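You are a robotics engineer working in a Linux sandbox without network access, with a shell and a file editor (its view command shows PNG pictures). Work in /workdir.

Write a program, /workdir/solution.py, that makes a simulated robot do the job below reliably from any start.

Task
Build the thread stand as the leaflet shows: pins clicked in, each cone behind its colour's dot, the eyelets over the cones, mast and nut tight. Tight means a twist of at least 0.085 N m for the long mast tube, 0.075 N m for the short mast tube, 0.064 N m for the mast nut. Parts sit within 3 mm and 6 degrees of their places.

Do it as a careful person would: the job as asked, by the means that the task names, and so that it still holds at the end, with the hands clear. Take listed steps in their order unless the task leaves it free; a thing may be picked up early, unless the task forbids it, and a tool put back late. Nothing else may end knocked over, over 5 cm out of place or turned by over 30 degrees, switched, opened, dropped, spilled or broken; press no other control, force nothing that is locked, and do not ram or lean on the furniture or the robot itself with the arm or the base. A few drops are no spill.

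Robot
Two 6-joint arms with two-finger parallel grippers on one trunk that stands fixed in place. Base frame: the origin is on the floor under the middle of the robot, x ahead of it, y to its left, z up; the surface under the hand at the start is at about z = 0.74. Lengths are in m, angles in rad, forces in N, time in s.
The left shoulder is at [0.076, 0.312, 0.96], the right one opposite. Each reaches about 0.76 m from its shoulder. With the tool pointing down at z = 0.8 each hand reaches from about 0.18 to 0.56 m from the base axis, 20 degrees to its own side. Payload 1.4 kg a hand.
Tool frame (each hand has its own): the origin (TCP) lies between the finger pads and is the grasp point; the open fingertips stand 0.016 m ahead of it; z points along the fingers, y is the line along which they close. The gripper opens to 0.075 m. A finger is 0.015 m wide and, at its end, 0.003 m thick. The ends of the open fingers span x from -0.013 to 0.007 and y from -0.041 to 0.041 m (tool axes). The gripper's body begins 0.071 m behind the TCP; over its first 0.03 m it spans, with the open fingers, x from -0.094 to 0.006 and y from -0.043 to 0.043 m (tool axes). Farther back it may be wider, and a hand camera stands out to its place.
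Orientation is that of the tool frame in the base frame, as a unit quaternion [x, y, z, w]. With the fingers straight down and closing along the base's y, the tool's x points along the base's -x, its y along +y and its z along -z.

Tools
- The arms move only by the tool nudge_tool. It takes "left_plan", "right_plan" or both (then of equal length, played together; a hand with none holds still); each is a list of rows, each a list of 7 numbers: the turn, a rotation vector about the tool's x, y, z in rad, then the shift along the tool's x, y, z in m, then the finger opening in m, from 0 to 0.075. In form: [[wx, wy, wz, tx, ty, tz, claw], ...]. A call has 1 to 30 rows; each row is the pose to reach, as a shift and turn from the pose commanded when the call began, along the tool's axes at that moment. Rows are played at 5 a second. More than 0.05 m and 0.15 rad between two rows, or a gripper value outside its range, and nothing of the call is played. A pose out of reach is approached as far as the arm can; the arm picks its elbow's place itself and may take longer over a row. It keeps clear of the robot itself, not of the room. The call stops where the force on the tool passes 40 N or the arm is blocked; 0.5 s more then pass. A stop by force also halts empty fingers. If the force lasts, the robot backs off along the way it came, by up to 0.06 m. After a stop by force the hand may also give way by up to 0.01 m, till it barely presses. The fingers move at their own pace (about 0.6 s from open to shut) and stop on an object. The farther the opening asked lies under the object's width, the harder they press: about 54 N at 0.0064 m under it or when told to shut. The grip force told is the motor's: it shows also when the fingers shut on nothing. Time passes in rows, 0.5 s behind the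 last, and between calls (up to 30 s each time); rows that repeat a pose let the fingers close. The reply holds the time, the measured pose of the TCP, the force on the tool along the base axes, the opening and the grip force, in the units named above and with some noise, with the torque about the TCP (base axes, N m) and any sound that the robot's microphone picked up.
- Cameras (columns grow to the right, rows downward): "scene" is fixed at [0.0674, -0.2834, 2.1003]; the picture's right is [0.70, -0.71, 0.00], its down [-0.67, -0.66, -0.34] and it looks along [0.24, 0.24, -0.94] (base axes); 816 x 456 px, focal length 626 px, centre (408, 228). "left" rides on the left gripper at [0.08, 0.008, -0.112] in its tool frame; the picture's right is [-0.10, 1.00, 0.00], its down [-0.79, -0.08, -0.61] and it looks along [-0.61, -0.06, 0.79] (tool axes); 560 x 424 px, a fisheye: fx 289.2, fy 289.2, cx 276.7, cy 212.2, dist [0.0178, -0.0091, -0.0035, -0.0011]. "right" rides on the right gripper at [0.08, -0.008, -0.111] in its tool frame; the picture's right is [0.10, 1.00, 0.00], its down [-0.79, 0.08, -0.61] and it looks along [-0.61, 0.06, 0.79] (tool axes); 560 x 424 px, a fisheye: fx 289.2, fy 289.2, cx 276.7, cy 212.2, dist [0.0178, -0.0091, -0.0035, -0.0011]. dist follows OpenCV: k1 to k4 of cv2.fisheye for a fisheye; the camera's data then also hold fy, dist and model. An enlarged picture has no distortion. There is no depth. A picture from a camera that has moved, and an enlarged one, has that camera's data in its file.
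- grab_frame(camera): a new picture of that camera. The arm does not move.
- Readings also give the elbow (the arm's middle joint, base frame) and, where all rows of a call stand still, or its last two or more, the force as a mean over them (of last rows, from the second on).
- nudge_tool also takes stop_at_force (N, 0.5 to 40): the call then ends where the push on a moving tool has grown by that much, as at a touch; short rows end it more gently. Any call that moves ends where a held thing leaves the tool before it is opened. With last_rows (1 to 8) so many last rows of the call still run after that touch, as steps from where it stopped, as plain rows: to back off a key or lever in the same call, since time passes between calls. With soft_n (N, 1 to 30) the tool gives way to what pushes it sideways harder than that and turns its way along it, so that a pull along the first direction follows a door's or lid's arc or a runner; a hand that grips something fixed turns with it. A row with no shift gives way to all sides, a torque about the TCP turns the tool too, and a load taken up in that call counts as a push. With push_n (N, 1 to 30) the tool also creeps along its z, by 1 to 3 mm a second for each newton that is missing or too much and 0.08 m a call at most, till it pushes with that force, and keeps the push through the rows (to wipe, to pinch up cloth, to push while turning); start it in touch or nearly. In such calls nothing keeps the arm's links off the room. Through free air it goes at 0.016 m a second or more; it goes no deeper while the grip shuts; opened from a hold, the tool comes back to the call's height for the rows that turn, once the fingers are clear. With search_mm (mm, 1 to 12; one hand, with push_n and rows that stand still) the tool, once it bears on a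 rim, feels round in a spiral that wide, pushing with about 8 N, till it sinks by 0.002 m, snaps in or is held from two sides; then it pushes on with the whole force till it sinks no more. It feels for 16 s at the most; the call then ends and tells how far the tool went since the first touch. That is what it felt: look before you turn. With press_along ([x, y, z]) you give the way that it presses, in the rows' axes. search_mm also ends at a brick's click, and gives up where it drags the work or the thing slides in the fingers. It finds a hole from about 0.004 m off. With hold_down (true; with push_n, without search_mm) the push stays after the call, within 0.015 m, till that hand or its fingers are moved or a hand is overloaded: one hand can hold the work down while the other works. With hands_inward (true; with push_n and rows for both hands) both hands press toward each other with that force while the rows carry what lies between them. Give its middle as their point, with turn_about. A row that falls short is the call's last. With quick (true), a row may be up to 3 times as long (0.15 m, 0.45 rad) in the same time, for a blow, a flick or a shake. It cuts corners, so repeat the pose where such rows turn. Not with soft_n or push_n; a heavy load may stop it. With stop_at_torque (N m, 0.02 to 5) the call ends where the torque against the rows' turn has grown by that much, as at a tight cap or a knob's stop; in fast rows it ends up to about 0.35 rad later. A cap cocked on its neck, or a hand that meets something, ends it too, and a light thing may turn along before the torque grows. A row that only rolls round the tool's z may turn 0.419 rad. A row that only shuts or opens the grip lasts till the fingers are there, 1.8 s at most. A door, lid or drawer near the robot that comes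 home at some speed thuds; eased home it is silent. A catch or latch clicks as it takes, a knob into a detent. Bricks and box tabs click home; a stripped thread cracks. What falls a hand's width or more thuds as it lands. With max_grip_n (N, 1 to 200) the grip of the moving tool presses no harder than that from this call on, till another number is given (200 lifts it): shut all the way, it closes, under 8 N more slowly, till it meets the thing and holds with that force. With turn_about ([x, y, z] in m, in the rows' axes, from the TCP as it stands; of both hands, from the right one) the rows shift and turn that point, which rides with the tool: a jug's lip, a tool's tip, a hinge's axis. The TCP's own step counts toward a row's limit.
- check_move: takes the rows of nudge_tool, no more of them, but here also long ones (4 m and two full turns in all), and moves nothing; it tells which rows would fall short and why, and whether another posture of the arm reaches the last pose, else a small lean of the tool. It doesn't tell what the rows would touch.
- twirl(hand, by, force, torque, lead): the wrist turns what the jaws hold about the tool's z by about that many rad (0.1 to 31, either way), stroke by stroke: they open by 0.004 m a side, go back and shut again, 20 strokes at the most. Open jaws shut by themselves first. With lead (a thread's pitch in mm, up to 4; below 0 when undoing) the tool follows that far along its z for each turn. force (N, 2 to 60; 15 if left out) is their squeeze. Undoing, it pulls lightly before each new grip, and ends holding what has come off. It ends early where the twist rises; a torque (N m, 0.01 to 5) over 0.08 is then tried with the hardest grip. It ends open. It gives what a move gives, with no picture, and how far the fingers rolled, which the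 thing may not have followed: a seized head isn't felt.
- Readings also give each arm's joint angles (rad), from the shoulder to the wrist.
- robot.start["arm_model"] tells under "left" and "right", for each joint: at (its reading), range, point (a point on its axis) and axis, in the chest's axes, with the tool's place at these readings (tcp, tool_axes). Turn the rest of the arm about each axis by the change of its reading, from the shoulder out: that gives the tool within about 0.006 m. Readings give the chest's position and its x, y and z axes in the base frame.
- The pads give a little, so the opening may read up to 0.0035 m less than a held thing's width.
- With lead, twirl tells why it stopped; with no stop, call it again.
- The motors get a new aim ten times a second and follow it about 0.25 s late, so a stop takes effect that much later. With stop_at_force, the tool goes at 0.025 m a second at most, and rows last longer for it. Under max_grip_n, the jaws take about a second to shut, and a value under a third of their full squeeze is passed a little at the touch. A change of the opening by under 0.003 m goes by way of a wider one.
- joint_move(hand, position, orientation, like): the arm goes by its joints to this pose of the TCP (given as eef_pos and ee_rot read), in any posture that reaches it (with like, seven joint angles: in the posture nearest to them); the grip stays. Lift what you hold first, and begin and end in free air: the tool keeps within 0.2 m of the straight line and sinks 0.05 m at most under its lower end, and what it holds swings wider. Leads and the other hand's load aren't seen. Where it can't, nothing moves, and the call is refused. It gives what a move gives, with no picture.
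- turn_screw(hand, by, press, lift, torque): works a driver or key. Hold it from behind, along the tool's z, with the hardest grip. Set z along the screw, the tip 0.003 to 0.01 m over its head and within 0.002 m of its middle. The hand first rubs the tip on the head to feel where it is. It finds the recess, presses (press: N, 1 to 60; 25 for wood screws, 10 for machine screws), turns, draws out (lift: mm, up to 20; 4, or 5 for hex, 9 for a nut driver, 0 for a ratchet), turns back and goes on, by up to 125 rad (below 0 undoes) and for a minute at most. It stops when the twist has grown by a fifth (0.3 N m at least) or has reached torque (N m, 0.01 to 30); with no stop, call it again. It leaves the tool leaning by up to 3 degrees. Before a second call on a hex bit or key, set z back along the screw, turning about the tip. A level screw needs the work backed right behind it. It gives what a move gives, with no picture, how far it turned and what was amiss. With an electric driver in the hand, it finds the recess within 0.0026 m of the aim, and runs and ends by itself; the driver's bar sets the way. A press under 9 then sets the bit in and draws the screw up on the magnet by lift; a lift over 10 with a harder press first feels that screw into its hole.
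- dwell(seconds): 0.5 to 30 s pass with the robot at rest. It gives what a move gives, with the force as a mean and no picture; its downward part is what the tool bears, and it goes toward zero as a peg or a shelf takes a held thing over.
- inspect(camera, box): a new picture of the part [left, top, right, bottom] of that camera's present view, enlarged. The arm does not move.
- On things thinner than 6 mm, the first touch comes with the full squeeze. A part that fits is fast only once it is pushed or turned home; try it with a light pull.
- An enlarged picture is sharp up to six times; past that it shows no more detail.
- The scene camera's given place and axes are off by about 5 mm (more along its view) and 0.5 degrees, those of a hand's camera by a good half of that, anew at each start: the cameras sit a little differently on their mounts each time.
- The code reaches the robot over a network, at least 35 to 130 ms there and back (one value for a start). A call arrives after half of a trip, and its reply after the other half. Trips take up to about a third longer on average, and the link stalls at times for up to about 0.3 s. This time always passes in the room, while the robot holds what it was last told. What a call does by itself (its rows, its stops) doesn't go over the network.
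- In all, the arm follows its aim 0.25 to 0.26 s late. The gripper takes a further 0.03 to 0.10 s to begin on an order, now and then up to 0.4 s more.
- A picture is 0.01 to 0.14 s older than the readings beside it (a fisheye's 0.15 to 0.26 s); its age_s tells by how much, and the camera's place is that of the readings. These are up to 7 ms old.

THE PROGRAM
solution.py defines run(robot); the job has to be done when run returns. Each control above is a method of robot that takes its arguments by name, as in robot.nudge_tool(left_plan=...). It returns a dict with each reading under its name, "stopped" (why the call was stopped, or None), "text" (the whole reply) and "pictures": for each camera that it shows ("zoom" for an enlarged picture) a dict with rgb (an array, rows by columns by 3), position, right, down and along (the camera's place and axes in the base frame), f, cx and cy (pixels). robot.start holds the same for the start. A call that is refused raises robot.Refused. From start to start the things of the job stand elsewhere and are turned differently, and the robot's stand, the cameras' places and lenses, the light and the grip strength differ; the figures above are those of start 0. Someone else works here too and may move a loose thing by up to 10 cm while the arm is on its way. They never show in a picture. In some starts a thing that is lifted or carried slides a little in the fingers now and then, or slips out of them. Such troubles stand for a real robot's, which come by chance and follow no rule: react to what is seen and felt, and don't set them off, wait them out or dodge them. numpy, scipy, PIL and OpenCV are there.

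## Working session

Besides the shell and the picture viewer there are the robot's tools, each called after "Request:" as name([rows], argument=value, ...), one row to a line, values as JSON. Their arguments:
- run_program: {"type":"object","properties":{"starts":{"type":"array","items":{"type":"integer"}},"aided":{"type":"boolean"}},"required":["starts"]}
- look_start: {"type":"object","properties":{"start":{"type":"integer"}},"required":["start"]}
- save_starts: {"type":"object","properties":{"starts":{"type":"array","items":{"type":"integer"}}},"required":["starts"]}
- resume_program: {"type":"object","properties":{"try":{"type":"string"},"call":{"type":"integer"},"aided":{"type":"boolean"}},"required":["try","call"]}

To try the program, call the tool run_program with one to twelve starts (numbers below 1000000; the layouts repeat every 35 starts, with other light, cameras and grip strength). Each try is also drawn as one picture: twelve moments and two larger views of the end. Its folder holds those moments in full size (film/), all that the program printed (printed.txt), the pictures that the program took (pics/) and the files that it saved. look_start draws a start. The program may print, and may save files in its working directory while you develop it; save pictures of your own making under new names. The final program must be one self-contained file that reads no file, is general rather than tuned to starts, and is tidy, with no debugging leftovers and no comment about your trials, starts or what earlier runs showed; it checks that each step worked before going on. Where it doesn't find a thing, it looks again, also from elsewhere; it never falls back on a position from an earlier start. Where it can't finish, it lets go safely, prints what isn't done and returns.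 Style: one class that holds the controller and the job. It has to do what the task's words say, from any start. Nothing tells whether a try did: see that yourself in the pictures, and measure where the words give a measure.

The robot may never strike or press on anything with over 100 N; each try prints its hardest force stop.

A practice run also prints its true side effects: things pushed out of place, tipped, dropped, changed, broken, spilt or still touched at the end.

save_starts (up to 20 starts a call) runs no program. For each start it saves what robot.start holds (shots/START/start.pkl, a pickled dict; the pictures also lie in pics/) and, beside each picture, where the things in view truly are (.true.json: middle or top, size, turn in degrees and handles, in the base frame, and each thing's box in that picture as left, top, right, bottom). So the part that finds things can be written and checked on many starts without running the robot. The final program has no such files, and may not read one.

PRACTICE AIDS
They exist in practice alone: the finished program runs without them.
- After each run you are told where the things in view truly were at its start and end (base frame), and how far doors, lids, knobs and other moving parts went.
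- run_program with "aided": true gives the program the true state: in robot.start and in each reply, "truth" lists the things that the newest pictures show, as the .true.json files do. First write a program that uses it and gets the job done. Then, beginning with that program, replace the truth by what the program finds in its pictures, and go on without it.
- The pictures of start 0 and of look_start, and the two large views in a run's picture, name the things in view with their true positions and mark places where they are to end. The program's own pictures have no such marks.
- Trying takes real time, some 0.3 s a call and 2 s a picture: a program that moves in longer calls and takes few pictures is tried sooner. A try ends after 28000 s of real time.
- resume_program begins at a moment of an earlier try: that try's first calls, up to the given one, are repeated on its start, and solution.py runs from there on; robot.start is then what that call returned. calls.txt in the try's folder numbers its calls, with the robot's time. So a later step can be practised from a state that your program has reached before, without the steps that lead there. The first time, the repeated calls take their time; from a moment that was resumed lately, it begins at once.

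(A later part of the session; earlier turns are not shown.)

```bash
cd /workdir && sed -n 1,300p src/m_class.py
```

```text
# ---------------------------------------------------------------- the arm's errors and bulk

FIT_SPREAD = np.r_[np.array([8, 1, 1, 3, 2, 2]) * DEG, [0.06] * 3, [0.0015] * 3, [0.35 * DEG] * 3, [0.012] * 3]
STIFFNESS = np.array([200, 200, 200, 12, 12, 12])
LINK_RADIUS, FAR = 0.045, 0.03
TABLE_HEIGHT = 0.74


def true_frames(arm, q, fit):
    """Where the tool and the camera truly are at these read joint angles, by a fit of the arm's errors."""
    tool = shifted(arm.root, fit[6:9]) @ forward(arm.links, q + joint_errors(arm, q, fit)) @ pose(fit[9:12])
    return tool, tool @ pose(turn=spin(fit[12:15])) @ arm.eye


def joint_errors(arm, q, fit):
    """Fixed offsets, and sag that grows with each pitch joint's lever to the hand's weight."""
    tool, chain = forward(arm.links, q, joints=True)
    lever = (chain[..., 3:, :] + 0.06 * tool[..., None, :3, 2] - chain[..., :3, :])[..., :2]
    errors = np.zeros(np.shape(q)) + fit[:6]
    errors[..., 1:4] += (0.015 + fit[15:18]) * (lever[..., 0] * np.cos(q[..., :1]) + lever[..., 1] * np.sin(q[..., :1]))
    return errors


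def fit_errors(arm):
    """The arm's errors that best explain all its sightings of the plate's marks.
    The pattern within a picture counts for more than its place, which the joints' play blurs."""
    q = np.array([s.q for s in arm.sightings])
    owner = np.concatenate([[k] * len(s.points) for k, s in enumerate(arm.sightings)])
    points, seen = (np.vstack([getattr(s, name) for s in arm.sightings]) for name in ('points', 'rays'))
    weights = (np.eye(len(owner)) - 0.82 * (owner[:, None] == owner) / np.bincount(owner)[owner]) / 0.001

    def misses(scaled):
        cameras = true_frames(arm, q, scaled * FIT_SPREAD)[1][owner]
        due = unit(np.einsum('nij,ni->nj', cameras[:, :3, :3], points - cameras[:, :3, 3]))
        return np.r_[(weights @ (due - seen)).ravel(), scaled]

    return least_squares(misses, arm.fit / FIT_SPREAD, loss='soft_l1', f_scale=3, max_nfev=25).x * FIT_SPREAD


def information(arm, q):
    """What a sighting of the plate's marks from each of some postures tells about the arm's errors."""
    seen = np.array([unit(carry(inverse(true_frames(arm, q, arm.fit + step * FIT_SPREAD)[1]), MARKS)) for step in 1e-3 * np.eye(19, 18)])
    slopes = (seen[:18] - seen[18]).reshape(18, len(q), 3 * len(MARKS)) / (1e-3 * 0.004)
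    return np.einsum('anm,bnm->nab', slopes, slopes)


def pushing(arm, q, point, force):
    """The angles that the soft joints have to aim at, for a point on the tool to push straight down with a force."""
    heights = carry(forward(arm.links, q + 1e-4 * np.eye(7, 6)), point)[:, 2]
    return q - force * (heights[:6] - heights[6]) / 1e-4 / STIFFNESS


def link_balls(arm, q):
    """Points along the arm from the elbow to the wrist."""
    chain = carry(arm.root, forward(arm.links, q, joints=True)[1]) + arm.fit[6:9]
    mix = np.array([[0.5, 0.5, 0, 0], [0, 1, 0, 0], [0, 0.75, 0.25, 0], [0, 0.5, 0.5, 0], [0, 0.25, 0.75, 0], [0, 0, 1, 0], [0, 0, 0, 1]])
    return mix @ chain


# ---------------------------------------------------------------- the controller and the job

class ThreadStandBuilder:

    def __init__(self, robot):
        self.robot = robot
        self.reply = start = robot.start
        chest = pose(start['chest position'], np.array(start['chest axes']).T)
        self.arms = {}
        for side in SIDES:
            model, lens = start['arm_model'][side], view_of(start['pictures'][side])
            tool = chest @ pose(model['tcp'], Rotation.from_matrix(np.array(model['tool_axes']).T).as_matrix())
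            mount = inverse(tool) @ lens.told
            self.arms[side] = Record(links=links_of(start, side), root=pose([-0.4, 0, TABLE - TABLE_HEIGHT]), fit=np.zeros(18),
                                     sightings=[], lens=lens, mount=mount, eye=mount, eye_shifts=[], masks={},
                                     aim=tool, opening=OPEN, held=None)
        self.plate = np.eye(4)
        self.stud = Record(kind='stud', colour=None, frame=pose(STUD), seat=pose(STUD))
        self.parts = [self.stud] + [Record(kind=kind, colour=colour, frame=None, seat=None, doubted=False) for kind, colour in KIT]
        self.fixtures = [BENCH.cloud]
        self.leaflet = ANY_LEAFLET / 1000
        self.searching = True
        self.clicks = 0

    # ------------------------------------------------------------ readings

    def call(self, name, **arguments):
        reply = getattr(self.robot, name)(**arguments)
        if 'left_eef_pos' in reply:
            self.reply = reply
        self.clicks += any(sound in str(reply.get('heard')) for sound in ('snap', 'click'))
        return reply

    def read(self, side):
        return pose(self.reply[side + '_eef_pos'], Rotation.from_quat(self.reply[side + '_ee_rot']).as_matrix())

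    def gap(self, side):
        return self.reply[side + '_finger_gap']

    def to_true(self, side, read):
        arm = self.arms[side]
        return true_frames(arm, backward(arm.links, read)[0], arm.fit)[0]

    def joints_for(self, side, tool):
        """The joint angles to be read where the tool truly has these poses, and the room to their limits."""
        arm = self.arms[side]
        q, room = backward(arm.links, inverse(shifted(arm.root, arm.fit[6:9])) @ tool @ pose(-arm.fit[9:12]))
        q = q - joint_errors(arm, q, arm.fit)
        return q, np.minimum(room, np.minimum(q - arm.links.limits[:, 0], arm.links.limits[:, 1] - q).min(axis=-1))

    def tool(self, side):
        return self.to_true(side, self.read(side))

    def aim(self, side):
        return self.to_true(side, self.arms[side].aim)

    def frame_of(self, part):
        for side, arm in self.arms.items():
            if arm.held is part:
                return self.tool(side) @ part.grip
        return part.frame if part.seat is None else self.plate @ part.seat

    def known(self, skip=()):
        """The shape and pose of each part whose place is known."""
        return [(SHAPES[part.kind], self.frame_of(part)) for part in self.parts
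                if part.frame is not None and not any(part is one for one in skip)]

    # ------------------------------------------------------------ moving

    def play(self, side, poses, opening=None, **options):
        """Takes the tool through true poses with the fingers at one opening. True if nothing stopped it."""
        arm = self.arms[side]
        arm.opening = arm.opening if opening is None else opening
        rows, last = [], arm.aim
        for goal in forward(arm.links, self.joints_for(side, np.reshape(poses, (-1, 4, 4)))[0]):
            distance, angle = apart(last, goal)
            count = max(1, int(np.ceil(max(distance / 0.049, angle / 0.147))))
            rows.extend(between(last, goal, np.arange(1, count + 1) / count))
            last = goal
        while rows:
            steps = inverse(arm.aim) @ np.array(rows[:30])
            turns = spin_of(steps[:, :3, :3])
            count = int(np.argmax(np.r_[np.linalg.norm(turns, axis=1), 9] > 2.8))
            plan = np.c_[turns, steps[:, :3, 3], np.full(len(steps), arm.opening)][:count]
            reply = self.call('nudge_tool', **{side + '_plan': plan.tolist()}, **options)
            arm.aim, rows = rows[count - 1], rows[count:]
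            distance, angle = apart(arm.aim, self.read(side))
            if reply['stopped'] or ('out of reach' in reply['text'] and (distance > 0.005 or angle > 2 * DEG)):
                arm.aim = self.read(side)
                return False
        return True

    def settle(self, side, tool, within=0.0007):
        """Goes to a pose, makes up for what the soft joints leave over, and tells what is still missing."""
        extra = np.zeros(3)
        for _ in range(3):
            self.play(side, [shifted(tool, extra)] * 2)
            miss = tool[:3, 3] - self.tool(side)[:3, 3]
            if not within < np.linalg.norm(miss) < 0.008:
                break
            extra = np.clip(extra + 0.8 * miss, -0.004, 0.004)
        return np.linalg.norm(miss)

    # ------------------------------------------------------------ keeping clear

    def surroundings(self, side, skip=(), alone=False):
        """What a hand has to keep clear of, as balls and big solids; alone leaves the other arm out."""
        arm, other = self.arms[side], self.arms[OTHER[side]]
        clouds = self.fixtures + [carry(frame, shape.cloud) for shape, frame in self.known([arm.held, *skip])]
        balls = [np.pad(np.vstack(clouds), ((0, 0), (0, 1)))]
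        if not alone:
            links = link_balls(other, backward(other.links, other.aim)[0])
            balls += [np.c_[carry(self.aim(OTHER[side]), HAND_BALLS[:, :3]), HAND_BALLS[:, 3] + 0.03],
                      np.c_[links, np.full(len(links), LINK_RADIUS + 0.02)]]
        solids = [*GROUND, WALL, faces_of(1000 * self.leaflet), *self.trunk(side)]
        solids += [UNSEEN] * self.searching
        return Record(centres=np.vstack(balls)[:, :3].T.copy(), radii=np.vstack(balls)[:, 3], few=np.vstack([balls[0][::19], *balls[1:]]),
                      solids=np.array(solids))

    def trunk(self, side):
        arm = self.arms[side]
        return solids_at(TRUNK[None], shifted(arm.root, arm.fit[6:9]))

    def clearance(self, side, tools, gap, around, load=None):
        """How near the arm comes to anything at each of these poses, up to FAR; load is a held part."""
        solids, corners = gripper(gap).solids, gripper(gap).corners
        if load:
            solids = np.vstack([solids, solids_at(SHAPES[load.kind].solids, load.grip)])
            corners = np.vstack([corners, carry(load.grip, SHAPES[load.kind].cloud[::3])])
        low, high = corners.min(axis=0)[:, None] - FAR, corners.max(axis=0)[:, None] + FAR
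        links = link_balls(self.arms[side], self.joints_for(side, tools)[0])
        rooms = np.minimum(outside(around.solids, carry(tools, corners)).min(axis=1) + 0.003,
                           (cdist(links.reshape(-1, 3), around.few[:, :3]) - around.few[:, 3]).reshape(len(tools), -1).min(axis=1) - LINK_RADIUS)
        for k in np.flatnonzero(rooms > -0.002):
            local = tools[k, :3, :3].T @ (around.centres - tools[k, :3, 3:])
            near = np.maximum(low - local, local - high).max(axis=0) < around.radii
            rooms[k] = min(rooms[k], (outside(solids, local[:, near].T) - around.radii[near]).min(initial=FAR))
        return np.minimum(rooms, FAR)

    def way_to(self, side, goal, gap):
        """Poses that lead through free air to a goal, round whatever is in the way; None if there are none."""
        arm = self.arms[side]
        around, load = self.surroundings(side), arm.held
        ends = np.array([self.aim(side), goal])
        first, last = backward(arm.links, arm.aim)[0], self.joints_for(side, goal)[0]
        tight = self.clearance(side, ends, gap, around, load) - 0.002

        def poses(q):
            return true_frames(arm, q, arm.fit)[0]

        def leg(a, b, step):
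            distance, angle = apart(*poses(np.array([a, b])))
            count = int(max(distance / 0.045, angle / 0.135, np.abs(b - a).max() / 0.16) / step) + 1
            return poses(np.linspace(a, b, count + 1)[1:])

        def free(a, b):
            tools = leg(a, b, 0.35)
            away = np.linalg.norm(tools[:, None, :3, 3] - ends[:, :3, 3], axis=2)
            needed = np.minimum((np.minimum(tight, 0.012) + 0.15 * away).min(axis=1), 0.022)
            return all((self.clearance(side, tools[k::5], gap, around, load) >= needed[k::5]).all() for k in range(min(5, len(tools))))

        def vias(end, count):
            shifts = [up * UP - back * end[:3, 2] for up in (0, 0.03, 0.06, 0.1, 0.15, 0.22) for back in (0, 0.05, 0.1)]
            tools = [shifted(end, np.array(shifts[1:]))]
            if count:
                random = np.random.default_rng(1)
                places = end[:3, 3] + random.normal([-0.05, 0, 0.1], [0.07, 0.1, 0.06], (count, 3))
                tools.append(pose(places, spin(random.normal(0, 0.4, (count, 3))) @ end[:3, :3]))
            q, room = self.joints_for(side, np.vstack(tools))
            return list(q[room > 0.02])

        for count in (0, 30, 150):
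            outs, ins, known = [first] + vias(ends[0], count), [last] + vias(ends[1], count), {}
            ways = sorted(itertools.product(range(len(outs)), range(len(ins))), key=lambda way: sum(
                np.abs(b - a).max() + 0.1 * np.any(a != b) for a, b in itertools.pairwise([first, outs[way[0]], ins[way[1]], last])))
            for i, j in ways:
                legs = ((('out', i), first, outs[i]), ((i, j), outs[i], ins[j]), (('in', j), ins[j], last))
                legs = [(key, a, b) for key, a, b in legs if np.any(a != b)]
                if all(known[key] if key in known else known.setdefault(key, free(a, b)) for key, a, b in legs[::2] + legs[1:2]):
                    return [tool for _, a, b in legs for tool in (*leg(a, b, 1), poses(b))] or [goal]
                if len(known) > 400:
                    break
        return None

    def travel(self, side, goal, opening=None):
        """Takes the hand through free air to a pose. True if it got there."""
        way = self.way_to(side, goal, max(self.gap(side), opening or 0))
        return way is not None and self.play(side, way, opening)

    def park(self, side):
        """Takes a hand out of the way, high up on its own side."""
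        rest = pose([0.27, 0.37 * SIGN[side], 1.04], leaning(0.2 * SIGN[side], 0.2))
        for _ in range(4):
            if apart(self.arms[side].aim, rest)[0] < 0.02 or self.travel(side, self.to_true(side, rest)):
                return
            self.play(side, shifted(self.tool(side), 0.025 * UP))
        raise RuntimeError('the %s hand could not get out of the way' % side)

    # ------------------------------------------------------------ looking

    def place_view(self, view):
        arm = self.arms[view.side]
        view.tool, view.pose = true_frames(arm, view.q, arm.fit)
        return view

    def take(self, side, box=None):
        """A picture from a hand's camera, whole or enlarged, with the pose that it was truly taken from."""
        arm = self.arms[side]
        if box is None:
            view = view_of(self.call('grab_frame', camera=side)['pictures'][side])
        else:
            view = view_of(self.call('inspect', camera=side, box=[int(round(v)) for v in box])['pictures']['zoom'])
        view.side, view.gap = side, self.gap(side)
        view.q = backward(arm.links, view.told @ inverse(arm.mount))[0]
        self.place_view(view)
        if box is None:
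            view.free = self.free_mask(side) * unhidden(view, view.pose, self.trunk(side))
        return view

    def zoom(self, side, points, margin=20):
        """An enlarged picture that shows these points."""
        arm = self.arms[side]
        pixels = to_pixels(arm.lens, carry(inverse(self.tool(side) @ arm.eye), np.reshape(points, (-1, 3))))
        size = np.array(arm.lens.rgb.shape[1::-1])
        low = np.clip(pixels.min(axis=0) - margin, 0, size - 30)
        return self.take(side, [*low, *np.clip(pixels.max(axis=0) + margin, low + 30, size)])

    def free_mask(self, side):
        """Which pixels of a hand's camera see past its own gripper."""
        arm, gap = self.arms[side], round(self.gap(side) / 0.003) * 0.003
        if gap not in arm.masks:
            arm.masks[gap] = unhidden(arm.lens, arm.eye, gripper(gap).solids[:8])
        return arm.masks[gap]

    def screens(self, side, skip=(), own=True):
        """The solids that may hide something from a hand's camera."""
        other = OTHER[side]
        return np.vstack([solids_at(gripper(self.gap(side)).solids[:7 * own], self.tool(side)), self.trunk(side),
                          solids_at(gripper(self.gap(other)).solids, self.tool(other))]
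```

```bash
cd /workdir && sed -n 300,530p src/m_class.py; cat src/n_plan.py
```

```text
                          solids_at(gripper(self.gap(other)).solids, self.tool(other))]
                         + [solids_at(shape.solids, frame) for shape, frame in self.known(skip)])

    def outlooks(self, side, middles, dips, reaches, step=15):
        """Reachable tool poses from which the camera has a point in the clear part of its picture."""
        heading, dip, reach = (grid.ravel() for grid in np.meshgrid(np.arange(-150, 151, step) * DEG, np.array(dips) * DEG, reaches))
        eyes = np.reshape(middles, (-1, 1, 3)) - reach[:, None] * leaning(heading, np.pi / 2 - dip)[:, :, 2]
        turns = leaning(heading, np.pi / 2 - dip - 18 * DEG)
        tools = pose(eyes - turns @ self.arms[side].eye[:3, 3], turns).reshape(-1, 4, 4)
        return tools[self.joints_for(side, tools)[1] > 0.08]

    def in_sight(self, side, tools, points):
        """For each tool pose and each point, whether the camera would show it past the gripper."""
        arm = self.arms[side]
        local = carry(inverse(tools @ arm.eye), points)
        shown = (sample(self.free_mask(side), to_pixels(arm.lens, local)) > 0.99) & (local[..., 2] > 0.05)
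        for row, eye in zip(shown, (tools @ arm.eye)[:, :3, 3]):
            row[row] = ~blocked(self.trunk(side), eye, points[row], 0.005)[:, 0]
        return shown

    def go_to_best(self, side, tools, costs, suits=lambda tool: True):
        """Takes a hand to the cheapest of some poses that is clear and suits. Gives that pose's number, or None."""
        around, failures = self.surroundings(side), 0
        for k in np.argsort(costs):
            if costs[k] == np.inf or failures == 3:
                break
            if self.clearance(side, tools[k:k + 1], self.gap(side), around)[0] > 0.02 and suits(tools[k]):
                if self.travel(side, tools[k]):
                    return k
                failures += 1
        return None

    def journey(self, side, tools):
        """How far the joints have to turn for each of these poses."""
        arm = self.arms[side]
        return np.abs(self.joints_for(side, tools)[0] - backward(arm.links, arm.aim)[0]).max(axis=-1)

    def look_at(self, sides, points, skip=(), eyes=(), dips=(35, 50, 65, 80)):
        """Takes one of some hands to where its camera shows all of some points, and from another direction than
        from the given eyes. Gives that hand, or None."""
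        middle, options = np.mean(points, axis=0), []
        for side in sides:
            tools = self.outlooks(side, middle, dips, np.array([0.19, 0.23, 0.28, 0.34]) + 0.7 * np.ptp(points, axis=0).max() ** 1.5)
            sights = middle - (tools @ self.arms[side].eye)[:, :3, 3]
            alike = np.max((unit(sights) @ unit(middle - np.reshape(eyes, (-1, 3))).T) ** 2, axis=1, initial=0)
            costs = 2 * alike + 3 * np.linalg.norm(sights, axis=1) + 0.1 * self.journey(side, tools)
            options.append((side, tools, np.where(self.in_sight(side, tools, points).all(axis=1), costs, np.inf)))
        for side, tools, costs in sorted(options, key=lambda option: option[2].min(initial=np.inf)):
            if len(sides) > 1:
                self.park(OTHER[side])
            screens, eye = self.screens(side, skip, own=False), self.arms[side].eye[:3, 3]
            if self.go_to_best(side, tools, costs, lambda tool: not blocked(screens, carry(tool, eye), points, 0.004).any()) is not None:
                return side
        return None

    # ------------------------------------------------------------ getting to know the arms and the table

    def find_fingertips(self, view):
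        """Learns from a picture of the open fingers how the camera really sits on the hand."""
        arm = self.arms[view.side]
        fit = fit_shape(FINGERTIPS, np.eye(4), [(Record(rgb=view.rgb, f=view.f, bend=view.bend, centre=view.centre, pose=arm.mount), [])], slides(0.003, 0.003, 0.003))
        if fit.share > 0.7:
            arm.eye_shifts.append(fit.frame[:3, 3])
            arm.eye = shifted(arm.mount, -np.median(arm.eye_shifts, axis=0))

    def learn_from(self, view):
        """Fits the arm's errors anew if the view shows the plate's marks."""
        arm = self.arms[view.side]
        if len(arm.eye_shifts) < 3:
            self.find_fingertips(view)
        marks, pixels = match_marks(self.place_view(view))
        if len(marks) >= 5:
            arm.sightings.append(Record(q=view.q, points=MARKS[marks], rays=local_rays(view, pixels)))
            arm.fit = fit_errors(arm)
        return view

    def find_plate(self, side):
        """Looks about until the plate shows, and makes its frame the one that this arm works in."""
        arm = self.arms[side]
        for middle in ((0.03, 0), (0.03, 0.15), (0.03, -0.15), (-0.1, 0), (0.15, 0), (0.03, 0.3), (0.03, -0.3)):
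            tools = self.outlooks(side, [*middle, 0], (55, 65), (0.33, 0.38))
            if self.go_to_best(side, tools, np.abs(tools[:, 0, 1]) + 3 * tools[:, 0, 3]) is not None:
                view = self.take(side)
                plate = plate_in(view, 0.0)
                if plate is not None:
                    for one in (arm, self.arms[OTHER[side]]):
                        one.root = one.root if one.sightings else inverse(plate) @ one.root
                    return self.learn_from(view)
        raise RuntimeError('the base plate is not to be seen')

    def calibrate(self, side):
        """Looks at the plate's marks in postures as unlike as can be, to learn where the hand truly is."""
        arm = self.arms[side]
        views = [self.find_plate(side)]
        for _ in range(12):
            if len(arm.sightings) >= 8:
                break
            middles = list(itertools.product([-0.018], (-0.15, -0.06, 0, 0.06, 0.15), (0, 0.06)))
            tools = self.outlooks(side, middles, (22, 33, 45, 60, 75), (0.21, 0.27, 0.33))
            tools = tools[self.in_sight(side, tools, MARKS).all(axis=1)]
            so_far = np.eye(18) + information(arm, np.array([view.q for view in views])).sum(axis=0)
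            gains = np.linalg.slogdet(so_far + information(arm, self.joints_for(side, tools)[0]))[1]
            if self.go_to_best(side, tools, 0.1 * self.journey(side, tools) - gains) is not None:
                views.append(self.learn_from(self.take(side)))
        if len(arm.sightings) < 4:
            raise RuntimeError("the %s camera does not make out the plate's marks" % side)
        return views

    def survey(self, cells, views=(), times=3, most=16, learn=False):
        """Takes pictures until each of some places has been seen from several directions."""
        views, middles = list(views), cells[np.unique(np.rint(cells[:, :2] / 0.11), axis=0, return_index=True)[1]]

        def sights(eyes, shown):
            ways = cells - eyes[:, None]
            return unit(ways) * (shown & (np.linalg.norm(ways, axis=2) < 0.45) & (unit(ways)[..., 2] < -0.55))[..., None]

        def worth(ways, earlier):
            return np.linalg.norm(ways, axis=-1) * np.clip((1 - np.einsum('...nd,vnd->...nv', ways, earlier).max(axis=-1)) / 0.08, 0, 1)

        options = {}
        for side in SIDES:
            tools = self.outlooks(side, middles, (50, 62, 75), (0.28, 0.34), 30)
            tools = tools[tools[:, 2, 3] > 0.16]
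            options[side] = tools, sights((tools @ self.arms[side].eye)[:, :3, 3], self.in_sight(side, tools, cells))
        for _ in range(most):
            earlier, need = np.zeros((1, len(cells), 3)), np.full(len(cells), float(times))
            for view in views:
                ways = sights(view.pose[None, :3, 3], sample(view.free, project(view, cells)[None]) > 0.99)
                earlier, need = np.vstack([earlier, ways]), np.maximum(need - worth(ways[0], earlier), 0)
            gains = {side: worth(ways, earlier) @ need / (1 + 0.1 * self.journey(side, tools)) for side, (tools, ways) in options.items()}
            side = max(SIDES, key=lambda side: gains[side].max(initial=0) * (1.3 if views and views[-1].side == side else 1))
            tools, ways = options[side]
            if gains[side].max(initial=0) < 0.04 * len(cells):
                break
            self.park(OTHER[side])
            k = self.go_to_best(side, tools, np.where(gains[side] > 0.02 * len(cells), -gains[side], np.inf))
            if k is None:
                options[side] = tools[:0], ways[:0]
            else:
                views.append(self.learn_from(self.take(side)) if learn else self.take(side))
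        return [self.place_view(view) for view in views]

    def take_stock(self):
        """Gets to know both arms, looks over the table and finds every part."""
        views = []
        for side in SIDES:
            self.park(OTHER[side])
            views += self.calibrate(side)
        views = self.survey(table_cells(0.04), views, times=4, learn=True)
        edge = find_leaflet(views)
        if edge is not None:
            self.leaflet = carry(edge, LEAFLET / 1000)
        self.search(views, table_cells(0.005))
        for part in self.parts:
            for place in HANDLING[part.kind].rests if part is not self.stud else ():
                self.fixtures.append(carry(part.frame, [*place, 0]) * [1, 1, 0] + BOARD * UP + SHAPES['rest'].cloud)

    def candidates(self, kind, colour, count, views, cells):
        """Where some pictures seem to show a kind of part, apart from the parts whose places are known."""
        known = [carry(frame, piece) for shape, frame in self.known() for piece in shape.pieces]
        if kind == 'arm':
            found = find_arm(views, cells, known)
        elif hasattr(SHAPES[kind], 'shaft'):
            found = find_rods(kind, views, cells, known, count)
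        else:
            found = find_blobs(kind, colour or 'dark', views, cells, known, count)
        leaflet = faces_of(1000 * self.leaflet)[None]
        return sorted((one for one in found if outside(leaflet, one.frame[:3, 3]) > 0), key=lambda one: -one.score)

    def look_closer(self, part, frame):
        """Looks from near by and from several sides at what may be a part. Gives the best fit of its outline."""
        shape, sides, views, sights = SHAPES[part.kind], SIDES, [], []
        middle = carry(frame, shape.middle)
        for _ in range(3):
            side = self.look_at(sides, carry(frame, shape.middle + np.outer([-0.3, 0.3], shape.span)), (), [view.pose[:3, 3] for view in views])
            if side:
                sides = [side]
                views.append(self.take(side))
                sights.append(self.sight(side, part, frame, middle + circle(8, 0.5 * shape.span.min() + 0.012)))
        guesses = [one.frame for one in self.candidates(part.kind, part.colour, 1, views, table_cells(0.004, middle, 0.12 if part.kind == 'arm' else 0.02))]
        fits = [fit_views(shape, guess, sights, slides(0.0025, 0.0025, 0.002) + sways(part, 0.02 if guess[2, 2] > 0.99 else 0.06))
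                for guess in [frame, *guesses]]
        print('    closer', sides, len(sights), *['%s %d:%d %.2f |' % (mm(carry(f.frame, shape.middle)), np.arccos(min(1, g[2, 2])) / DEG, np.arccos(min(1, f.frame[2, 2])) / DEG, f.share) for g, f in zip([frame, *guesses], fits)])  #DBG
        return max(fits, key=lambda fit: fit.share)

    def find(self, part, views, cells, dismissed):
        """Gives a part the pose of the likeliest candidate that bears a closer look; so too the like parts that are missing."""
        shape, lost = SHAPES[part.kind], [one for one in self.missing() if (one.kind, one.colour) == (part.kind, part.colour)]
        for one in self.candidates(part.kind, part.colour, len(lost) + 3, views, cells):
            middle, room = carry(one.frame, shape.middle), 0.7 * shape.span.min() + 0.004
            taken = [carry(frame, other.middle) for other, frame in self.known()]
            if lost and one.score > 0.27 and np.linalg.norm(taken + dismissed - middle, axis=1).min() > room:
                print('   cand', part.kind, part.colour, np.round(middle * 1000), round(np.degrees(np.arccos(min(1, one.frame[2, 2])))), round(one.score, 2), self.tr(part, one.frame))  #DBG
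                if one.score < SURE or one.frame[2, 2] < 0.99:
                    fit = self.look_closer(part, one.frame)
                    if fit.share > 0.42 and np.linalg.norm(taken - carry(fit.frame, shape.middle), axis=1).min() > room:
                        one = Record(frame=fit.frame, score=1)
                if one.score < SURE:
                    dismissed.append(middle)
                else:
                    lost.pop().frame = one.frame

    def search(self, views, cells):
        """Finds every part whose place is not known, taking more pictures for as long as one is missing."""
        for attempt in range(5):
            for part in {(part.kind, part.colour): part for part in self.missing()}.values():
                self.find(part, views, cells, [])
                for view in views:
                    view.maps.clear()
            if not self.missing():
                self.searching = False
                return
            cells = table_cells(0.005)
            views = self.survey(table_cells(0.04), views if attempt % 2 == 0 else (), times=4 + attempt // 2)
        raise RuntimeError('a %s is not to be found' % self.missing()[0].kind)

    def find_again(self, part, place):
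        """Looks for a part that is not where it was thought to be, first round that place."""
        part.frame = part.seat = None
        for side in SIDES:
            self.park(side)
        self.searching = True
        self.search(self.survey(table_cells(0.03, place, 0.13)), table_cells(0.005, place, 0.16))

    def missing(self):
        return [part for part in self.parts if part.frame is None]

    # ------------------------------------------------------------ choosing grips

    def efforts(self, side, part, tools, rise, twist=None):
        """How tight it gets, at the joints' limits and near other things, to come to tool poses along the fingers or
        from above, and to twist there about a point. Infinite where it cannot be done, or where the same row holds a better pose."""
        paths = [tools, tools @ pose(-STAND_OFF * UP), shifted(tools, rise * UP), tools @ pose(-STAND_OFF / 2 * UP), shifted(tools, rise / 2 * UP)]
        paths = np.stack(paths + [swung(tools, twist, -angle) for angle in (0.4, 0.8) if twist is not None], axis=-3)
        room, askew = self.joints_for(side, paths)[1].min(axis=-1), np.abs(tools[..., 2, 1])
        across = np.logaddexp(0, 10 * (0.05 - SIGN[side] * carry(tools, -0.2 * UP)[..., 1]))
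        least = np.where((room > 0.03) & (askew < 0.35), 0.05 / np.clip(room, 0.03, 0.5) + askew + 0.3 * across, np.inf)
        around, efforts = self.surroundings(side, [part], alone=True), np.full(room.shape, np.inf)
        rows, gap = np.arange(len(least)), HANDLING[part.kind].opening
        for best in np.argsort(least, axis=1).T:
            worth = least[rows, best] + 0.6 < (np.inf if part.kind == 'arm' else efforts.min(axis=1))
            row, column, clear = rows[worth], best[worth], np.full(worth.sum(), 0.02)
            for step in range(paths.shape[2]):
                if (clear > 0.003).any():
                    live = clear > 0.003
                    clear[live] = np.minimum(clear[live], self.clearance(side, paths[row[live], column[live], step], gap, around))
            efforts[row, column] = np.where(clear > 0.003, least[row, column] + 0.008 / clear.clip(0.003), np.inf)
        return efforts

    def seat_efforts(self, side, part, errand, grasps):
        """The efforts of bringing a part to its seat with each of some grasps, and how far above the seat to let go."""
        handling, seat = HANDLING[part.kind], self.plate @ errand.seat
        efforts = np.array([40 * early + self.efforts(side, part, shifted(seat, early * UP) @ grasps, errand.depth + HOVER - early,
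                                                      seat[:3, 3] if handling.thread else None) for early in handling.early])
        return efforts.min(axis=0), handling.early[efforts.argmin(axis=0)]

    def pick_efforts(self, part, frame):
        """For each hand and each grasp: the tool's pose and the effort of taking a part up from a pose, or of putting it there."""
        tools = (frame if part.kind == 'arm' else levelled(frame)) @ HANDLING[part.kind].grasps
        return tools, np.array([self.efforts(side, part, tools, LIFT) for side in SIDES])

    def best_pick(self, part, picks, then):
        """The hand and the grasp that best serve both to take a part up and for what follows."""
        (tools, efforts), handling = picks, HANDLING[part.kind]
        total = efforts + (then if part.kind == 'arm' else then.min(axis=-1, keepdims=True)) + handling.costs
        hand, *k = np.unravel_index(total.argmin(), total.shape)
        return Record(part=part, side=SIDES[hand], tool=tools[tuple(k)], grasp=handling.grasps[tuple(k)], effort=total.min(), stage=None)

    def resting_places(self, part):
        """Poses in which a part can be put down on free, level ground."""
        shape, cells = SHAPES[part.kind], table_cells(0.015)
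        things = np.vstack([carry(frame, other.cloud) for other, frame in self.known([part])] + self.fixtures)
        room = np.minimum(cdist(cells[:, :2], things[:, :2]).min(axis=1), np.minimum(cells[:, 0] + 0.19, 0.1 - cells[:, 0]))
        votes = (np.minimum(room, 0.07) - 0.08 * np.abs(cells[:, 1])) * (room > 0.025)
        axes = [UP] * HANDLING[part.kind].stands + list(circle(8, np.cos(shape.taper)) - np.sin(shape.taper) * UP if part.kind != 'arm' else ())
        for axis, k in itertools.product(axes, peaks(cells, votes, 0.07, 0, 7)):
            frame = resting(shape, cells[k], axis)
            if cdist(carry(frame, shape.cloud)[:, :2], things[:, :2]).min() > 0.012:
                yield frame

    def plan(self, parts, errand):
        """Which of some like parts to take and how; where no grasp serves for both ends, also where to put it down between."""
        handling = HANDLING[parts[0].kind]
        seating = np.array([self.seat_efforts(side, parts[0], errand, handling.grasps)[0] for side in SIDES])
        picks = [self.pick_efforts(part, part.frame) for part in parts]
        best = min((self.best_pick(part, pick, seating) for part, pick in zip(parts, picks)), key=lambda plan: plan.effort)
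        if best.effort == np.inf:
            for count, stage in enumerate(self.resting_places(parts[0])):
                staging = self.pick_efforts(parts[0], stage)
                plan = self.best_pick(parts[0], picks[0], staging[1])
                plan.effort += self.best_pick(parts[0], staging, seating).effort
                if plan.effort < best.effort:
                    best, plan.stage = plan, stage
                if best.effort < 4 + 0.3 * count:
                    break
        if best.effort == np.inf:
            raise RuntimeError('no grip reaches the %s and its seat' % parts[0].kind)
        return best

    def plan_strokes(self, part):
        """The hand, and its poses about a threaded part's axis, for the longest strokes that there is room for."""
        handling, headings, best = HANDLING[part.kind], np.arange(180, -181, -7.5) * DEG, Record(merit=0)
        height, ahead = handling.hold
        for side, lean in itertools.product(SIDES, np.array([45, 35, 25, 52]) * DEG):
            around = self.surroundings(side, [part], alone=True)
            grasps = pose((height + 0.0005) * UP, leaning(headings, lean)) @ pose(-ahead * UP)
            tools = pose(self.frame_of(part)[:3, 3]) @ np.array([grasps, grasps @ pose(-0.035 * UP)])
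            room = self.joints_for(side, tools)[1]
            room = np.minimum(room.clip(max=0.15), 14 * self.clearance(side, tools.reshape(-1, 4, 4), handling.opening, around).reshape(2, -1))
            for first, last in itertools.combinations(np.flatnonzero(room.min(axis=0) > 0.04), 2):
                least = room[0, first:last + 1].min()
                merit = headings[first] - headings[last] + 5 * least - 0.6 * abs(lean - 45 * DEG) - 0.1 * SIGN[side] * (headings[first] + headings[last])
                if least > 0.04 and 5 < last - first < 18 and merit > best.merit:
                    best = Record(merit=merit, side=side, grasps=grasps[first:last + 1])
        if not best.merit:
            raise RuntimeError('there is no room to turn the %s' % part.kind)
        return best
```

```bash
cd /workdir && cat src/o_job.py
```

```text
    # ------------------------------------------------------------ taking up and putting down

    def holds(self, side):
        return self.gap(side) > 0.4 * HANDLING[self.arms[side].held.kind].width

    def sight(self, side, part, frame, more=()):
        """An enlarged picture of a part in a pose, with what may hide it there."""
        return self.zoom(side, [*carry(frame, SHAPES[part.kind].cloud), *more], 25), self.screens(side, [part])

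    def pick_up(self, plan):
        """Takes up a part as planned, after a last look at it. True if the hand then holds it."""
        part, side, arm = plan.part, plan.side, self.arms[plan.side]
        handling, shape, frame = HANDLING[part.kind], SHAPES[part.kind], plan.tool @ inverse(plan.grasp)
        self.park(OTHER[side])
        if not self.travel(side, plan.tool @ pose(-STAND_OFF * UP), handling.opening):
            return False
        fit = fit_shape(shape, frame, [self.sight(side, part, frame)], slides(0.0025, 0.0025, 0.001) + sways(part, 0.015))
        print('  pick', side, 'at', mm(frame[:3, 3]), 'axis', frame[:3, 2].round(2), 'fit', mm(fit.frame[:3, 3] - frame[:3, 3]), round(fit.share, 2), round(fit.seen))  #DBG
        if fit.share > 0.35:
            hold = plan.grasp[2, 3] * UP
            frame = fit.frame if part.kind == 'arm' else shifted(frame, carry(fit.frame, hold) - carry(frame, hold))
        elif fit.seen > 10 and not part.doubted:
            part.doubted = True
            self.find_again(part, frame[:3, 3])
            return False
        part.doubted, tool = False, frame @ plan.grasp
        self.play(side, tool @ pose(np.outer([-0.03, -0.015, -0.005], UP)))
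        if self.settle(side, tool) < 0.006:
            self.play(side, [self.aim(side)] * 3, 0.0, max_grip_n=handling.squeeze)
        print('  shut', mm(self.gap(side)), self.reply[side + '_finger_force'], mm(self.tool(side)[:3, 3] - tool[:3, 3]), self.tr(part, frame))  #DBG
        if not 0.4 * handling.width < self.gap(side) < handling.width + 0.007:
            self.draw_back(side, handling.opening)
            self.find_again(part, frame[:3, 3])
            return False
        part.grip, arm.held = inverse(self.tool(side)) @ frame, part
        part.grip[1, 3] = 0
        tools = shifted(self.aim(side), np.outer([0.003, 0.01, 0.02, *np.arange(LIFT, 0.12, 0.015)], UP))
        clear = self.clearance(side, tools[3:], self.gap(side), self.surroundings(side), part) > 0.006
        self.play(side, tools[:4 + np.argmax(clear & (self.joints_for(side, tools[3:])[1] > 0.02))])
        return True

    def draw_back(self, side, opening):
        """Eases off, opens the fingers and draws them back."""
        tool = self.tool(side)
        self.play(side, [tool])
        self.play(side, [tool] * 3 + list(tool @ pose(np.outer([-0.1, -0.3, -0.6, -1, -1], STAND_OFF * UP))), opening)

    def let_go(self, side):
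        part = self.arms[side].held
        part.frame, self.arms[side].held = self.frame_of(part), None
        self.draw_back(side, HANDLING[part.kind].opening)

    def spun_grasps(self, part):
        """The grasps that the present grip on a part amounts to, as the part may be turned any way about its axis."""
        return pose(turn=about(2, np.arange(0, 1 if part.kind == 'arm' else 360, 5) * DEG)) @ inverse(part.grip)

    def set_down(self, side, frames):
        """Puts the held part down in the first of some resting poses that it can be brought to."""
        part = self.arms[side].held
        self.park(OTHER[side])
        for frame in frames:
            tools = frame @ self.spun_grasps(part)
            efforts = self.efforts(side, part, tools[None], LIFT)[0]
            tool = tools[efforts.argmin()]
            if efforts.min() < np.inf and self.travel(side, shifted(tool, LIFT * UP)) and self.holds(side):
                self.play(side, shifted(tool, np.outer([0.02, 0.01, 0.004, 0, -0.004, -0.004], UP)))
                self.let_go(side)
            if self.arms[side].held is None or not self.holds(side):
                return
        raise RuntimeError('there is no place to put down the %s' % part.kind)

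    # ------------------------------------------------------------ bringing a part to its seat

    def stacked_at(self, seat):
        """The seated parts on a seat's axis."""
        return [part for part in self.parts if part.seat is not None and np.allclose(part.seat[:2, 3], seat[:2, 3])]

    def guide_of(self, errand):
        """The seated part that another one goes onto; None for a hole."""
        return next((part for part in self.stacked_at(errand.seat) if part.kind == errand.guide), None)

    def find_guide(self, view, errand):
        """Where the top of a part's guide is due, and by how much a view shows it elsewhere (None if it does not show)."""
        guide, due = self.guide_of(errand), carry(self.plate, errand.seat[:3, 3] * [1, 1, 0])
        if guide is None:
            marks = carry(self.plate, MARKS)
            free = ~blocked(self.screens(view.side), view.pose[:3, 3], marks + 0.001 * UP, 0.002).any(axis=1)
            hits, pixels = measure_marks(view, [k for k in np.argsort(np.linalg.norm(marks - due, axis=1))[:4] if free[k]])
            print('   marks', view.side, list(map(int, hits)), mm(on_level(view, pixels, marks[hits, 2:]) - marks[hits]).tolist() if hits else '')  #DBG
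            return due, on_level(view, pixels[0], marks[hits[0], 2]) - marks[hits[0]] if hits else None
        shape, frame = SHAPES[guide.kind], self.frame_of(guide)
        fit = fit_shape(shape, frame, [(view, self.screens(view.side, [guide]))],
                        slides(0.0025, 0.0025, 0.001) + sways(guide, 0.015))
        due = carry(frame, shape.height * UP)
        print('   guide', view.side, guide.kind, mm(carry(fit.frame, shape.height * UP) - due), round(fit.share, 2), round(fit.seen))  #DBG
        return due, carry(fit.frame, shape.height * UP) - due if fit.share > 0.4 else None

    def line_up(self, side, errand):
        """Measures with both cameras how the held part stands to its guide, and corrects the grip by it.
        Gives how far off its model this arm finds the guide."""
        part, other, guide = self.arms[side].held, OTHER[side], self.guide_of(errand)
        shape, frame, tool = SHAPES[part.kind], self.frame_of(part), self.tool(side)
        mouth = carry(self.plate, errand.seat[:3, 3] + errand.depth * UP)
        top = mouth if guide is None else carry(self.frame_of(guide), SHAPES[guide.kind].height * UP)
        more = [top - 0.03 * UP] if guide else [*(top + circle(4, 0.012)), top - [0.045, 0, 0]]
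        sights = [self.sight(side, part, frame, more)]
        due, offset = self.find_guide(sights[0][0], errand)
        if offset is not None and self.look_at([other], np.array([top, frame[:3, 3]]), [part, *self.stacked_at(errand.seat)], [sights[0][0].pose[:3, 3]], (15, 25, 35, 50)):
            view, screens = self.sight(other, part, frame, more)
            seen = self.find_guide(view, errand)[1]
            if seen is not None:
                sights.append((redirected(view, due + seen, due + offset), screens))
            self.park(other)
        usual = slides(0.002, 0.002, 0.002) + sways(part, 0.03)
        pivot = np.r_[np.cross(tool[:3, 1], carry(frame, shape.middle) - tool[:3, 3]), tool[:3, 1]]
        slid = usual + [0.2 * pivot] + [[*0.006 * tool[:3, k], 0, 0, 0] for k in (0, 2)]
        fit, wide = (fit_shape(shape, frame, sights, moves) for moves in (usual, slid))
        print('   held', len(sights), *[(mm(f.frame[:3, 3] - frame[:3, 3]).tolist(), (f.frame[:2, 2] / DEG).round(1).tolist(), round(float(f.share), 2), round(f.seen)) for f in (fit, wide)], self.tr(part, fit.frame))  #DBG
        fit = wide if wide.share > fit.share + 0.1 else fit
        if fit.share > 0.3:
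            part.grip = inverse(tool) @ fit.frame
        return np.zeros(3) if offset is None else offset

    def hover(self, side, errand):
        """Brings the held part over its guide. Gives its seat, turned as suits the hand, and how far above it to let go."""
        part = self.arms[side].held
        for _ in range(4):
            grasps = self.spun_grasps(part)
            efforts, early = (row[0] for row in self.seat_efforts(side, part, errand, grasps[None]))
            k, before = efforts.argmin(), part.grip
            seat = self.plate @ errand.seat @ grasps[k] @ part.grip
            print('  hover', round(efforts[k], 2), early[k], 'heading', round(np.degrees(np.arctan2(*(seat @ inverse(before))[[0, 1], 1] * [-1, 1]))))  #DBG
            if efforts[k] == np.inf or not self.travel(side, shifted(seat, (errand.depth + HOVER) * UP) @ inverse(part.grip)) or not self.holds(side):
                break
            self.play(side, [self.aim(side)] * 2)
            seat = shifted(seat, self.line_up(side, errand))
            if apart(before, part.grip)[0] < 0.007 and np.linalg.norm(before[:3, 2] - part.grip[:3, 2]) < 4 * DEG:
                return seat, early[k]
        return None, None

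    def wiggle(self, side, radius):
        """Twists the held part to and fro, as far as there is room, and takes it round a circle, so that it finds its way in."""
        part, tool, phase = self.arms[side].held, self.aim(side), np.arange(12) * np.pi / 5.5
        foot, around = (tool @ part.grip)[:3, 3], self.surroundings(side)
        for twist in np.array([12, 8, 4][2 * (part.kind == 'arm'):]) * DEG:
            ends = swung(self.tool(side), foot, np.array([0, -twist, twist]))
            clear = self.clearance(side, ends, self.gap(side), around)
            if clear.min() > min(0.005, clear[0] - 0.001) and self.joints_for(side, ends)[1].min() > 0.01:
                break
        self.play(side, [*shifted(swung(tool, foot, twist * np.sin(2 * phase)), radius * about(2, phase)[:, :, 0]), tool])

    def lower(self, side, errand, seat, end):
        """Lowers the held part along its guide to a height over its seat; a pin is pressed home. True if it got there."""
        arm, clicks, drift = self.arms[side], self.clicks, np.zeros(3)
        part = arm.held

        def feed(height, gains=(0.6, 0.6, 0), force=0):
            q = self.joints_for(side, shifted(seat, drift + height * UP) @ inverse(part.grip))[0]
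            self.play(side, [true_frames(arm, pushing(arm, q, part.grip[:3, 3], force), arm.fit)[0]] * 2)
            place = self.frame_of(part)[:3, 3] - seat[:3, 3]
            drift[:] -= (place - height * UP) * gains
            print('   feed', mm(height), force or '', mm(place), (self.frame_of(part)[:2, 2] / DEG).round(1), self.reply[side + '_force'])  #DBG
            return place[2]

        def get_down(height, gains):
            for radius in (0, 0.002, 0.003, 0.004):
                if radius:
                    self.wiggle(side, radius)
                if feed(height, gains) < max(height + 0.003, end + 0.002):
                    return self.holds(side)
            return False

        for height in (0.014, 0.01, 0.007, 0.005, 0.003):
            feed(errand.depth + height, (0.6, 0.6, 0.5))
        for height in (0.001, -0.001, -0.003):
            feed(errand.depth + height)
        self.peek(side, part)  #DBG
        if not get_down(errand.depth - 0.005, (0.6, 0.6, 0)):
            self.peek(side, part)  #DBG
            return False
        if part.kind != 'pin':
            return all(get_down(height, (0.2, 0.2, 0)) for height in (*np.arange(errand.depth - 0.012, end, -0.008), end - 0.002))
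        height, force = errand.depth - 0.005, 2
        while force < 20 and self.clicks == clicks:
            reached = feed(height, force=force)
            height, force = min(height, reached - 0.001), force + (1 if reached < height else 2.5)
        self.peek(side, part)  #DBG
        feed(height)
        return self.clicks > clicks

    def mount(self, side, errand):
        """Puts the held part on its seat and lets go. Where it will not go on, it stays in the hand."""
        part = self.arms[side].held
        thread = HANDLING[part.kind].thread
        for _ in range(4):
            seat, early = self.hover(side, errand)
            if seat is None:
                return
            if self.lower(side, errand, seat, thread.run if thread else early):
                if thread:
                    self.play(side, swung(self.aim(side), seat[:3, 3], -np.arange(1, 7) * 0.13), stop_at_torque=0.2)
                self.let_go(side)
                part.seat = errand.seat
                return
            if not self.holds(side):
                return
            rise = (seat - self.frame_of(part))[2, 3] + errand.depth + HOVER
            self.play(side, shifted(self.tool(side), np.outer(np.linspace(0, rise, 6), UP)))

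    def seen_at(self, side, part, frame):
        """Looks whether a part is in a pose, if need be from more sides. Gives where it is; None if it is not about there."""
        shape, sights = SHAPES[part.kind], []
        moves = slides(0.002, 0.002, 0.004) + sways(part, 0.02)
        for attempt in range(3):
            if attempt:
                side = self.look_at(SIDES, carry(frame, shape.middle[None]), self.stacked_at(part.seat), [view.pose[:3, 3] for view, _ in sights], (15, 25, 35, 50))
            sights += [self.sight(side, part, frame)] if side else []
            fit = fit_shape(shape, frame, sights, moves)
            print('  seen', side, mm(fit.frame[:3, 3] - frame[:3, 3]), (spin_of(fit.frame[:3, :3] @ frame[:3, :3].T) / DEG).round(1), round(fit.share, 2), round(fit.seen), self.tr(part, frame))  #DBG
            if fit.share > 0.4 and abs(fit.frame[2, 3] - frame[2, 3]) < 0.003:
                break
        return fit.frame if fit.share > 0.33 else None

    # ------------------------------------------------------------ tightening

    def tighten(self, part):
        """Turns a threaded part, stroke by stroke, until two strokes in a row end at the twist."""
        handling, plan = HANDLING[part.kind], self.plan_strokes(part)
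        thread, side, seat, sights = handling.thread, plan.side, self.frame_of(part), []
        loose = shifted(seat, thread.run * UP)
        self.park(OTHER[side])
        for grasp in plan.grasps[[-1, 0]]:
            if not self.travel(side, pose(seat[:3, 3]) @ grasp @ pose(-0.035 * UP), handling.opening):
                raise RuntimeError('the %s cannot be reached for turning' % part.kind)
            self.play(side, [self.aim(side)] * 2)
            sights.append(self.sight(side, part, loose))
        fit = fit_shape(SHAPES[part.kind], loose, sights, slides(0.0025, 0.0025, 0.001) + sways(part, 0.015))
        axis = carry(fit.frame if fit.share > 0.35 else seat, handling.hold[0] * UP)[:2]
        tools = shifted(pose([*axis, seat[2, 3]]) @ plan.grasps, np.outer(np.linspace(0.0005, -0.0005, len(plan.grasps)), UP))
        print('  tighten', side, len(tools), mm(fit.frame[:3, 3] - loose[:3, 3]), round(fit.share, 2), self.tr(part, seat))  #DBG
        self.play(side, tools[0] @ pose(np.outer([-0.02, -0.008, 0], UP)))
        turns, stops = 0.0, 0
        while stops < (2 if turns > 0.6 * thread.turns else 4):
            firm = stops or turns > thread.turns + 0.5
            self.play(side, [tools[0]] * 2, 0.0, max_grip_n=thread.proof if firm else thread.squeeze)
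            if turns > 1.6 * thread.turns + 1 or abs(self.gap(side) - handling.width) > 0.005:
                self.draw_back(side, handling.opening)
                return False
            self.play(side, tools[1:], stop_at_torque=PROOF_TWIST if stops else thread.twist)
            stops = stops + 1 if 'torque' in str(self.reply['stopped']) else 0
            reached = apart(tools, np.broadcast_to(self.aim(side), tools.shape))[1].argmin()
            turns += apart(tools[0], tools[reached])[1] / (2 * np.pi)
            print('   stroke', reached, round(turns, 2), stops, mm(self.gap(side)), self.reply[side + '_wrist_torque'][2], self.reply[side + '_force'], mm(self.tool(side)[:3, 3] - self.aim(side)[:3, 3]))  #DBG
            self.play(side, [self.aim(side)] * 2 + list(tools[reached::-1]), handling.opening)
        self.draw_back(side, handling.opening)
        frame = self.seen_at(side, part, seat)
        return frame is not None and frame[2, 3] - seat[2, 3] < 0.003

    def locate_plate(self):
        """Measures anew where the plate stands, since turning the mast may shift it a little."""
        eyes = []
        for _ in range(3):
            side = self.look_at(SIDES, MARKS[:4], (), eyes, (45, 55, 65))
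            if side:
                view = self.take(side)
                eyes.append(view.pose[:3, 3])
                hits, pixels = match_marks(view)
                hits, pixels = (hits, pixels) if hits else measure_marks(view, range(4))
                if len(hits) >= 3:
                    seen, due = on_level(view, pixels, 0), MARKS[hits]
                    turn = about(2, np.angle(np.vdot(*((points - points.mean(axis=0))[:, :2] @ [1, 1j] for points in (due, seen)))))
                    self.plate = pose(seen.mean(axis=0) - turn @ due.mean(axis=0), turn)
                    print('  plate', side, len(hits), mm(self.plate[:3, 3]), np.degrees(spin_of(turn)[2]).round(2))  #DBG
                    return

    # ------------------------------------------------------------ the job

    def fit_part(self, errand):
        """Does one step of the leaflet, and sees to it that it worked."""
        thread = HANDLING[errand.kind].thread
        for _ in range(10):
            plan = self.plan([part for part in self.parts if (part.kind, part.colour) == (errand.kind, errand.colour) and part.seat is None], errand)
            part, side, arm = plan.part, plan.side, self.arms[plan.side]
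            print(errand.name, 't', self.reply['t'], 'call', self.calls, side, 'lean', round(np.degrees(np.arccos(-plan.grasp[2, 2]))), round(plan.effort, 1), '' if plan.stage is None else mm(plan.stage[:3, 3]))  #DBG
            if not self.pick_up(plan):
                continue
            if self.holds(side) and plan.stage is None:
                self.mount(side, errand)
            if arm.held and self.holds(side):
                self.set_down(side, itertools.chain([] if plan.stage is None else [plan.stage], self.resting_places(part)))
            if arm.held:
                place, arm.held = self.frame_of(part)[:3, 3], None
                self.find_again(part, place)
            if part.seat is None:
                continue
            due = shifted(self.frame_of(part), (thread.run if thread else 0) * UP)
            frame = self.seen_at(side, part, due)
            if frame is None:
                self.find_again(part, due[:3, 3])
            elif frame[2, 3] - due[2, 3] > 0.004:
                part.frame, part.seat = frame, None
            elif not thread or self.tighten(part) or self.tighten(part):
                if thread:
                    self.locate_plate()
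                return
            else:
                raise RuntimeError('the %s does not draw tight' % errand.name)
        raise RuntimeError('the %s does not go to its seat' % errand.name)

    def withdraw(self):
        """Puts down whatever is still held, and takes both hands clear."""
        for side, arm in self.arms.items():
            try:
                if arm.held and self.holds(side):
                    self.set_down(side, self.resting_places(arm.held))
                self.park(side)
            except (RuntimeError, self.robot.Refused) as trouble:
                print('While withdrawing: %s.' % trouble)

    def build(self):
        left_to_do = list(ERRANDS)
        try:
            self.take_stock()
            self.stocked()  #DBG
            while left_to_do:
                self.fit_part(left_to_do[0])
                left_to_do.pop(0)
                self.checkpoint('e%d' % (len(ERRANDS) - len(left_to_do)))  #DBG
        except (RuntimeError, self.robot.Refused) as trouble:
            print('Stopped: %s. Not done: %s.' % (trouble, ', '.join(errand.name for errand in left_to_do)))
        self.withdraw()


def run(robot):
    ThreadStandBuilder(robot).build()
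```

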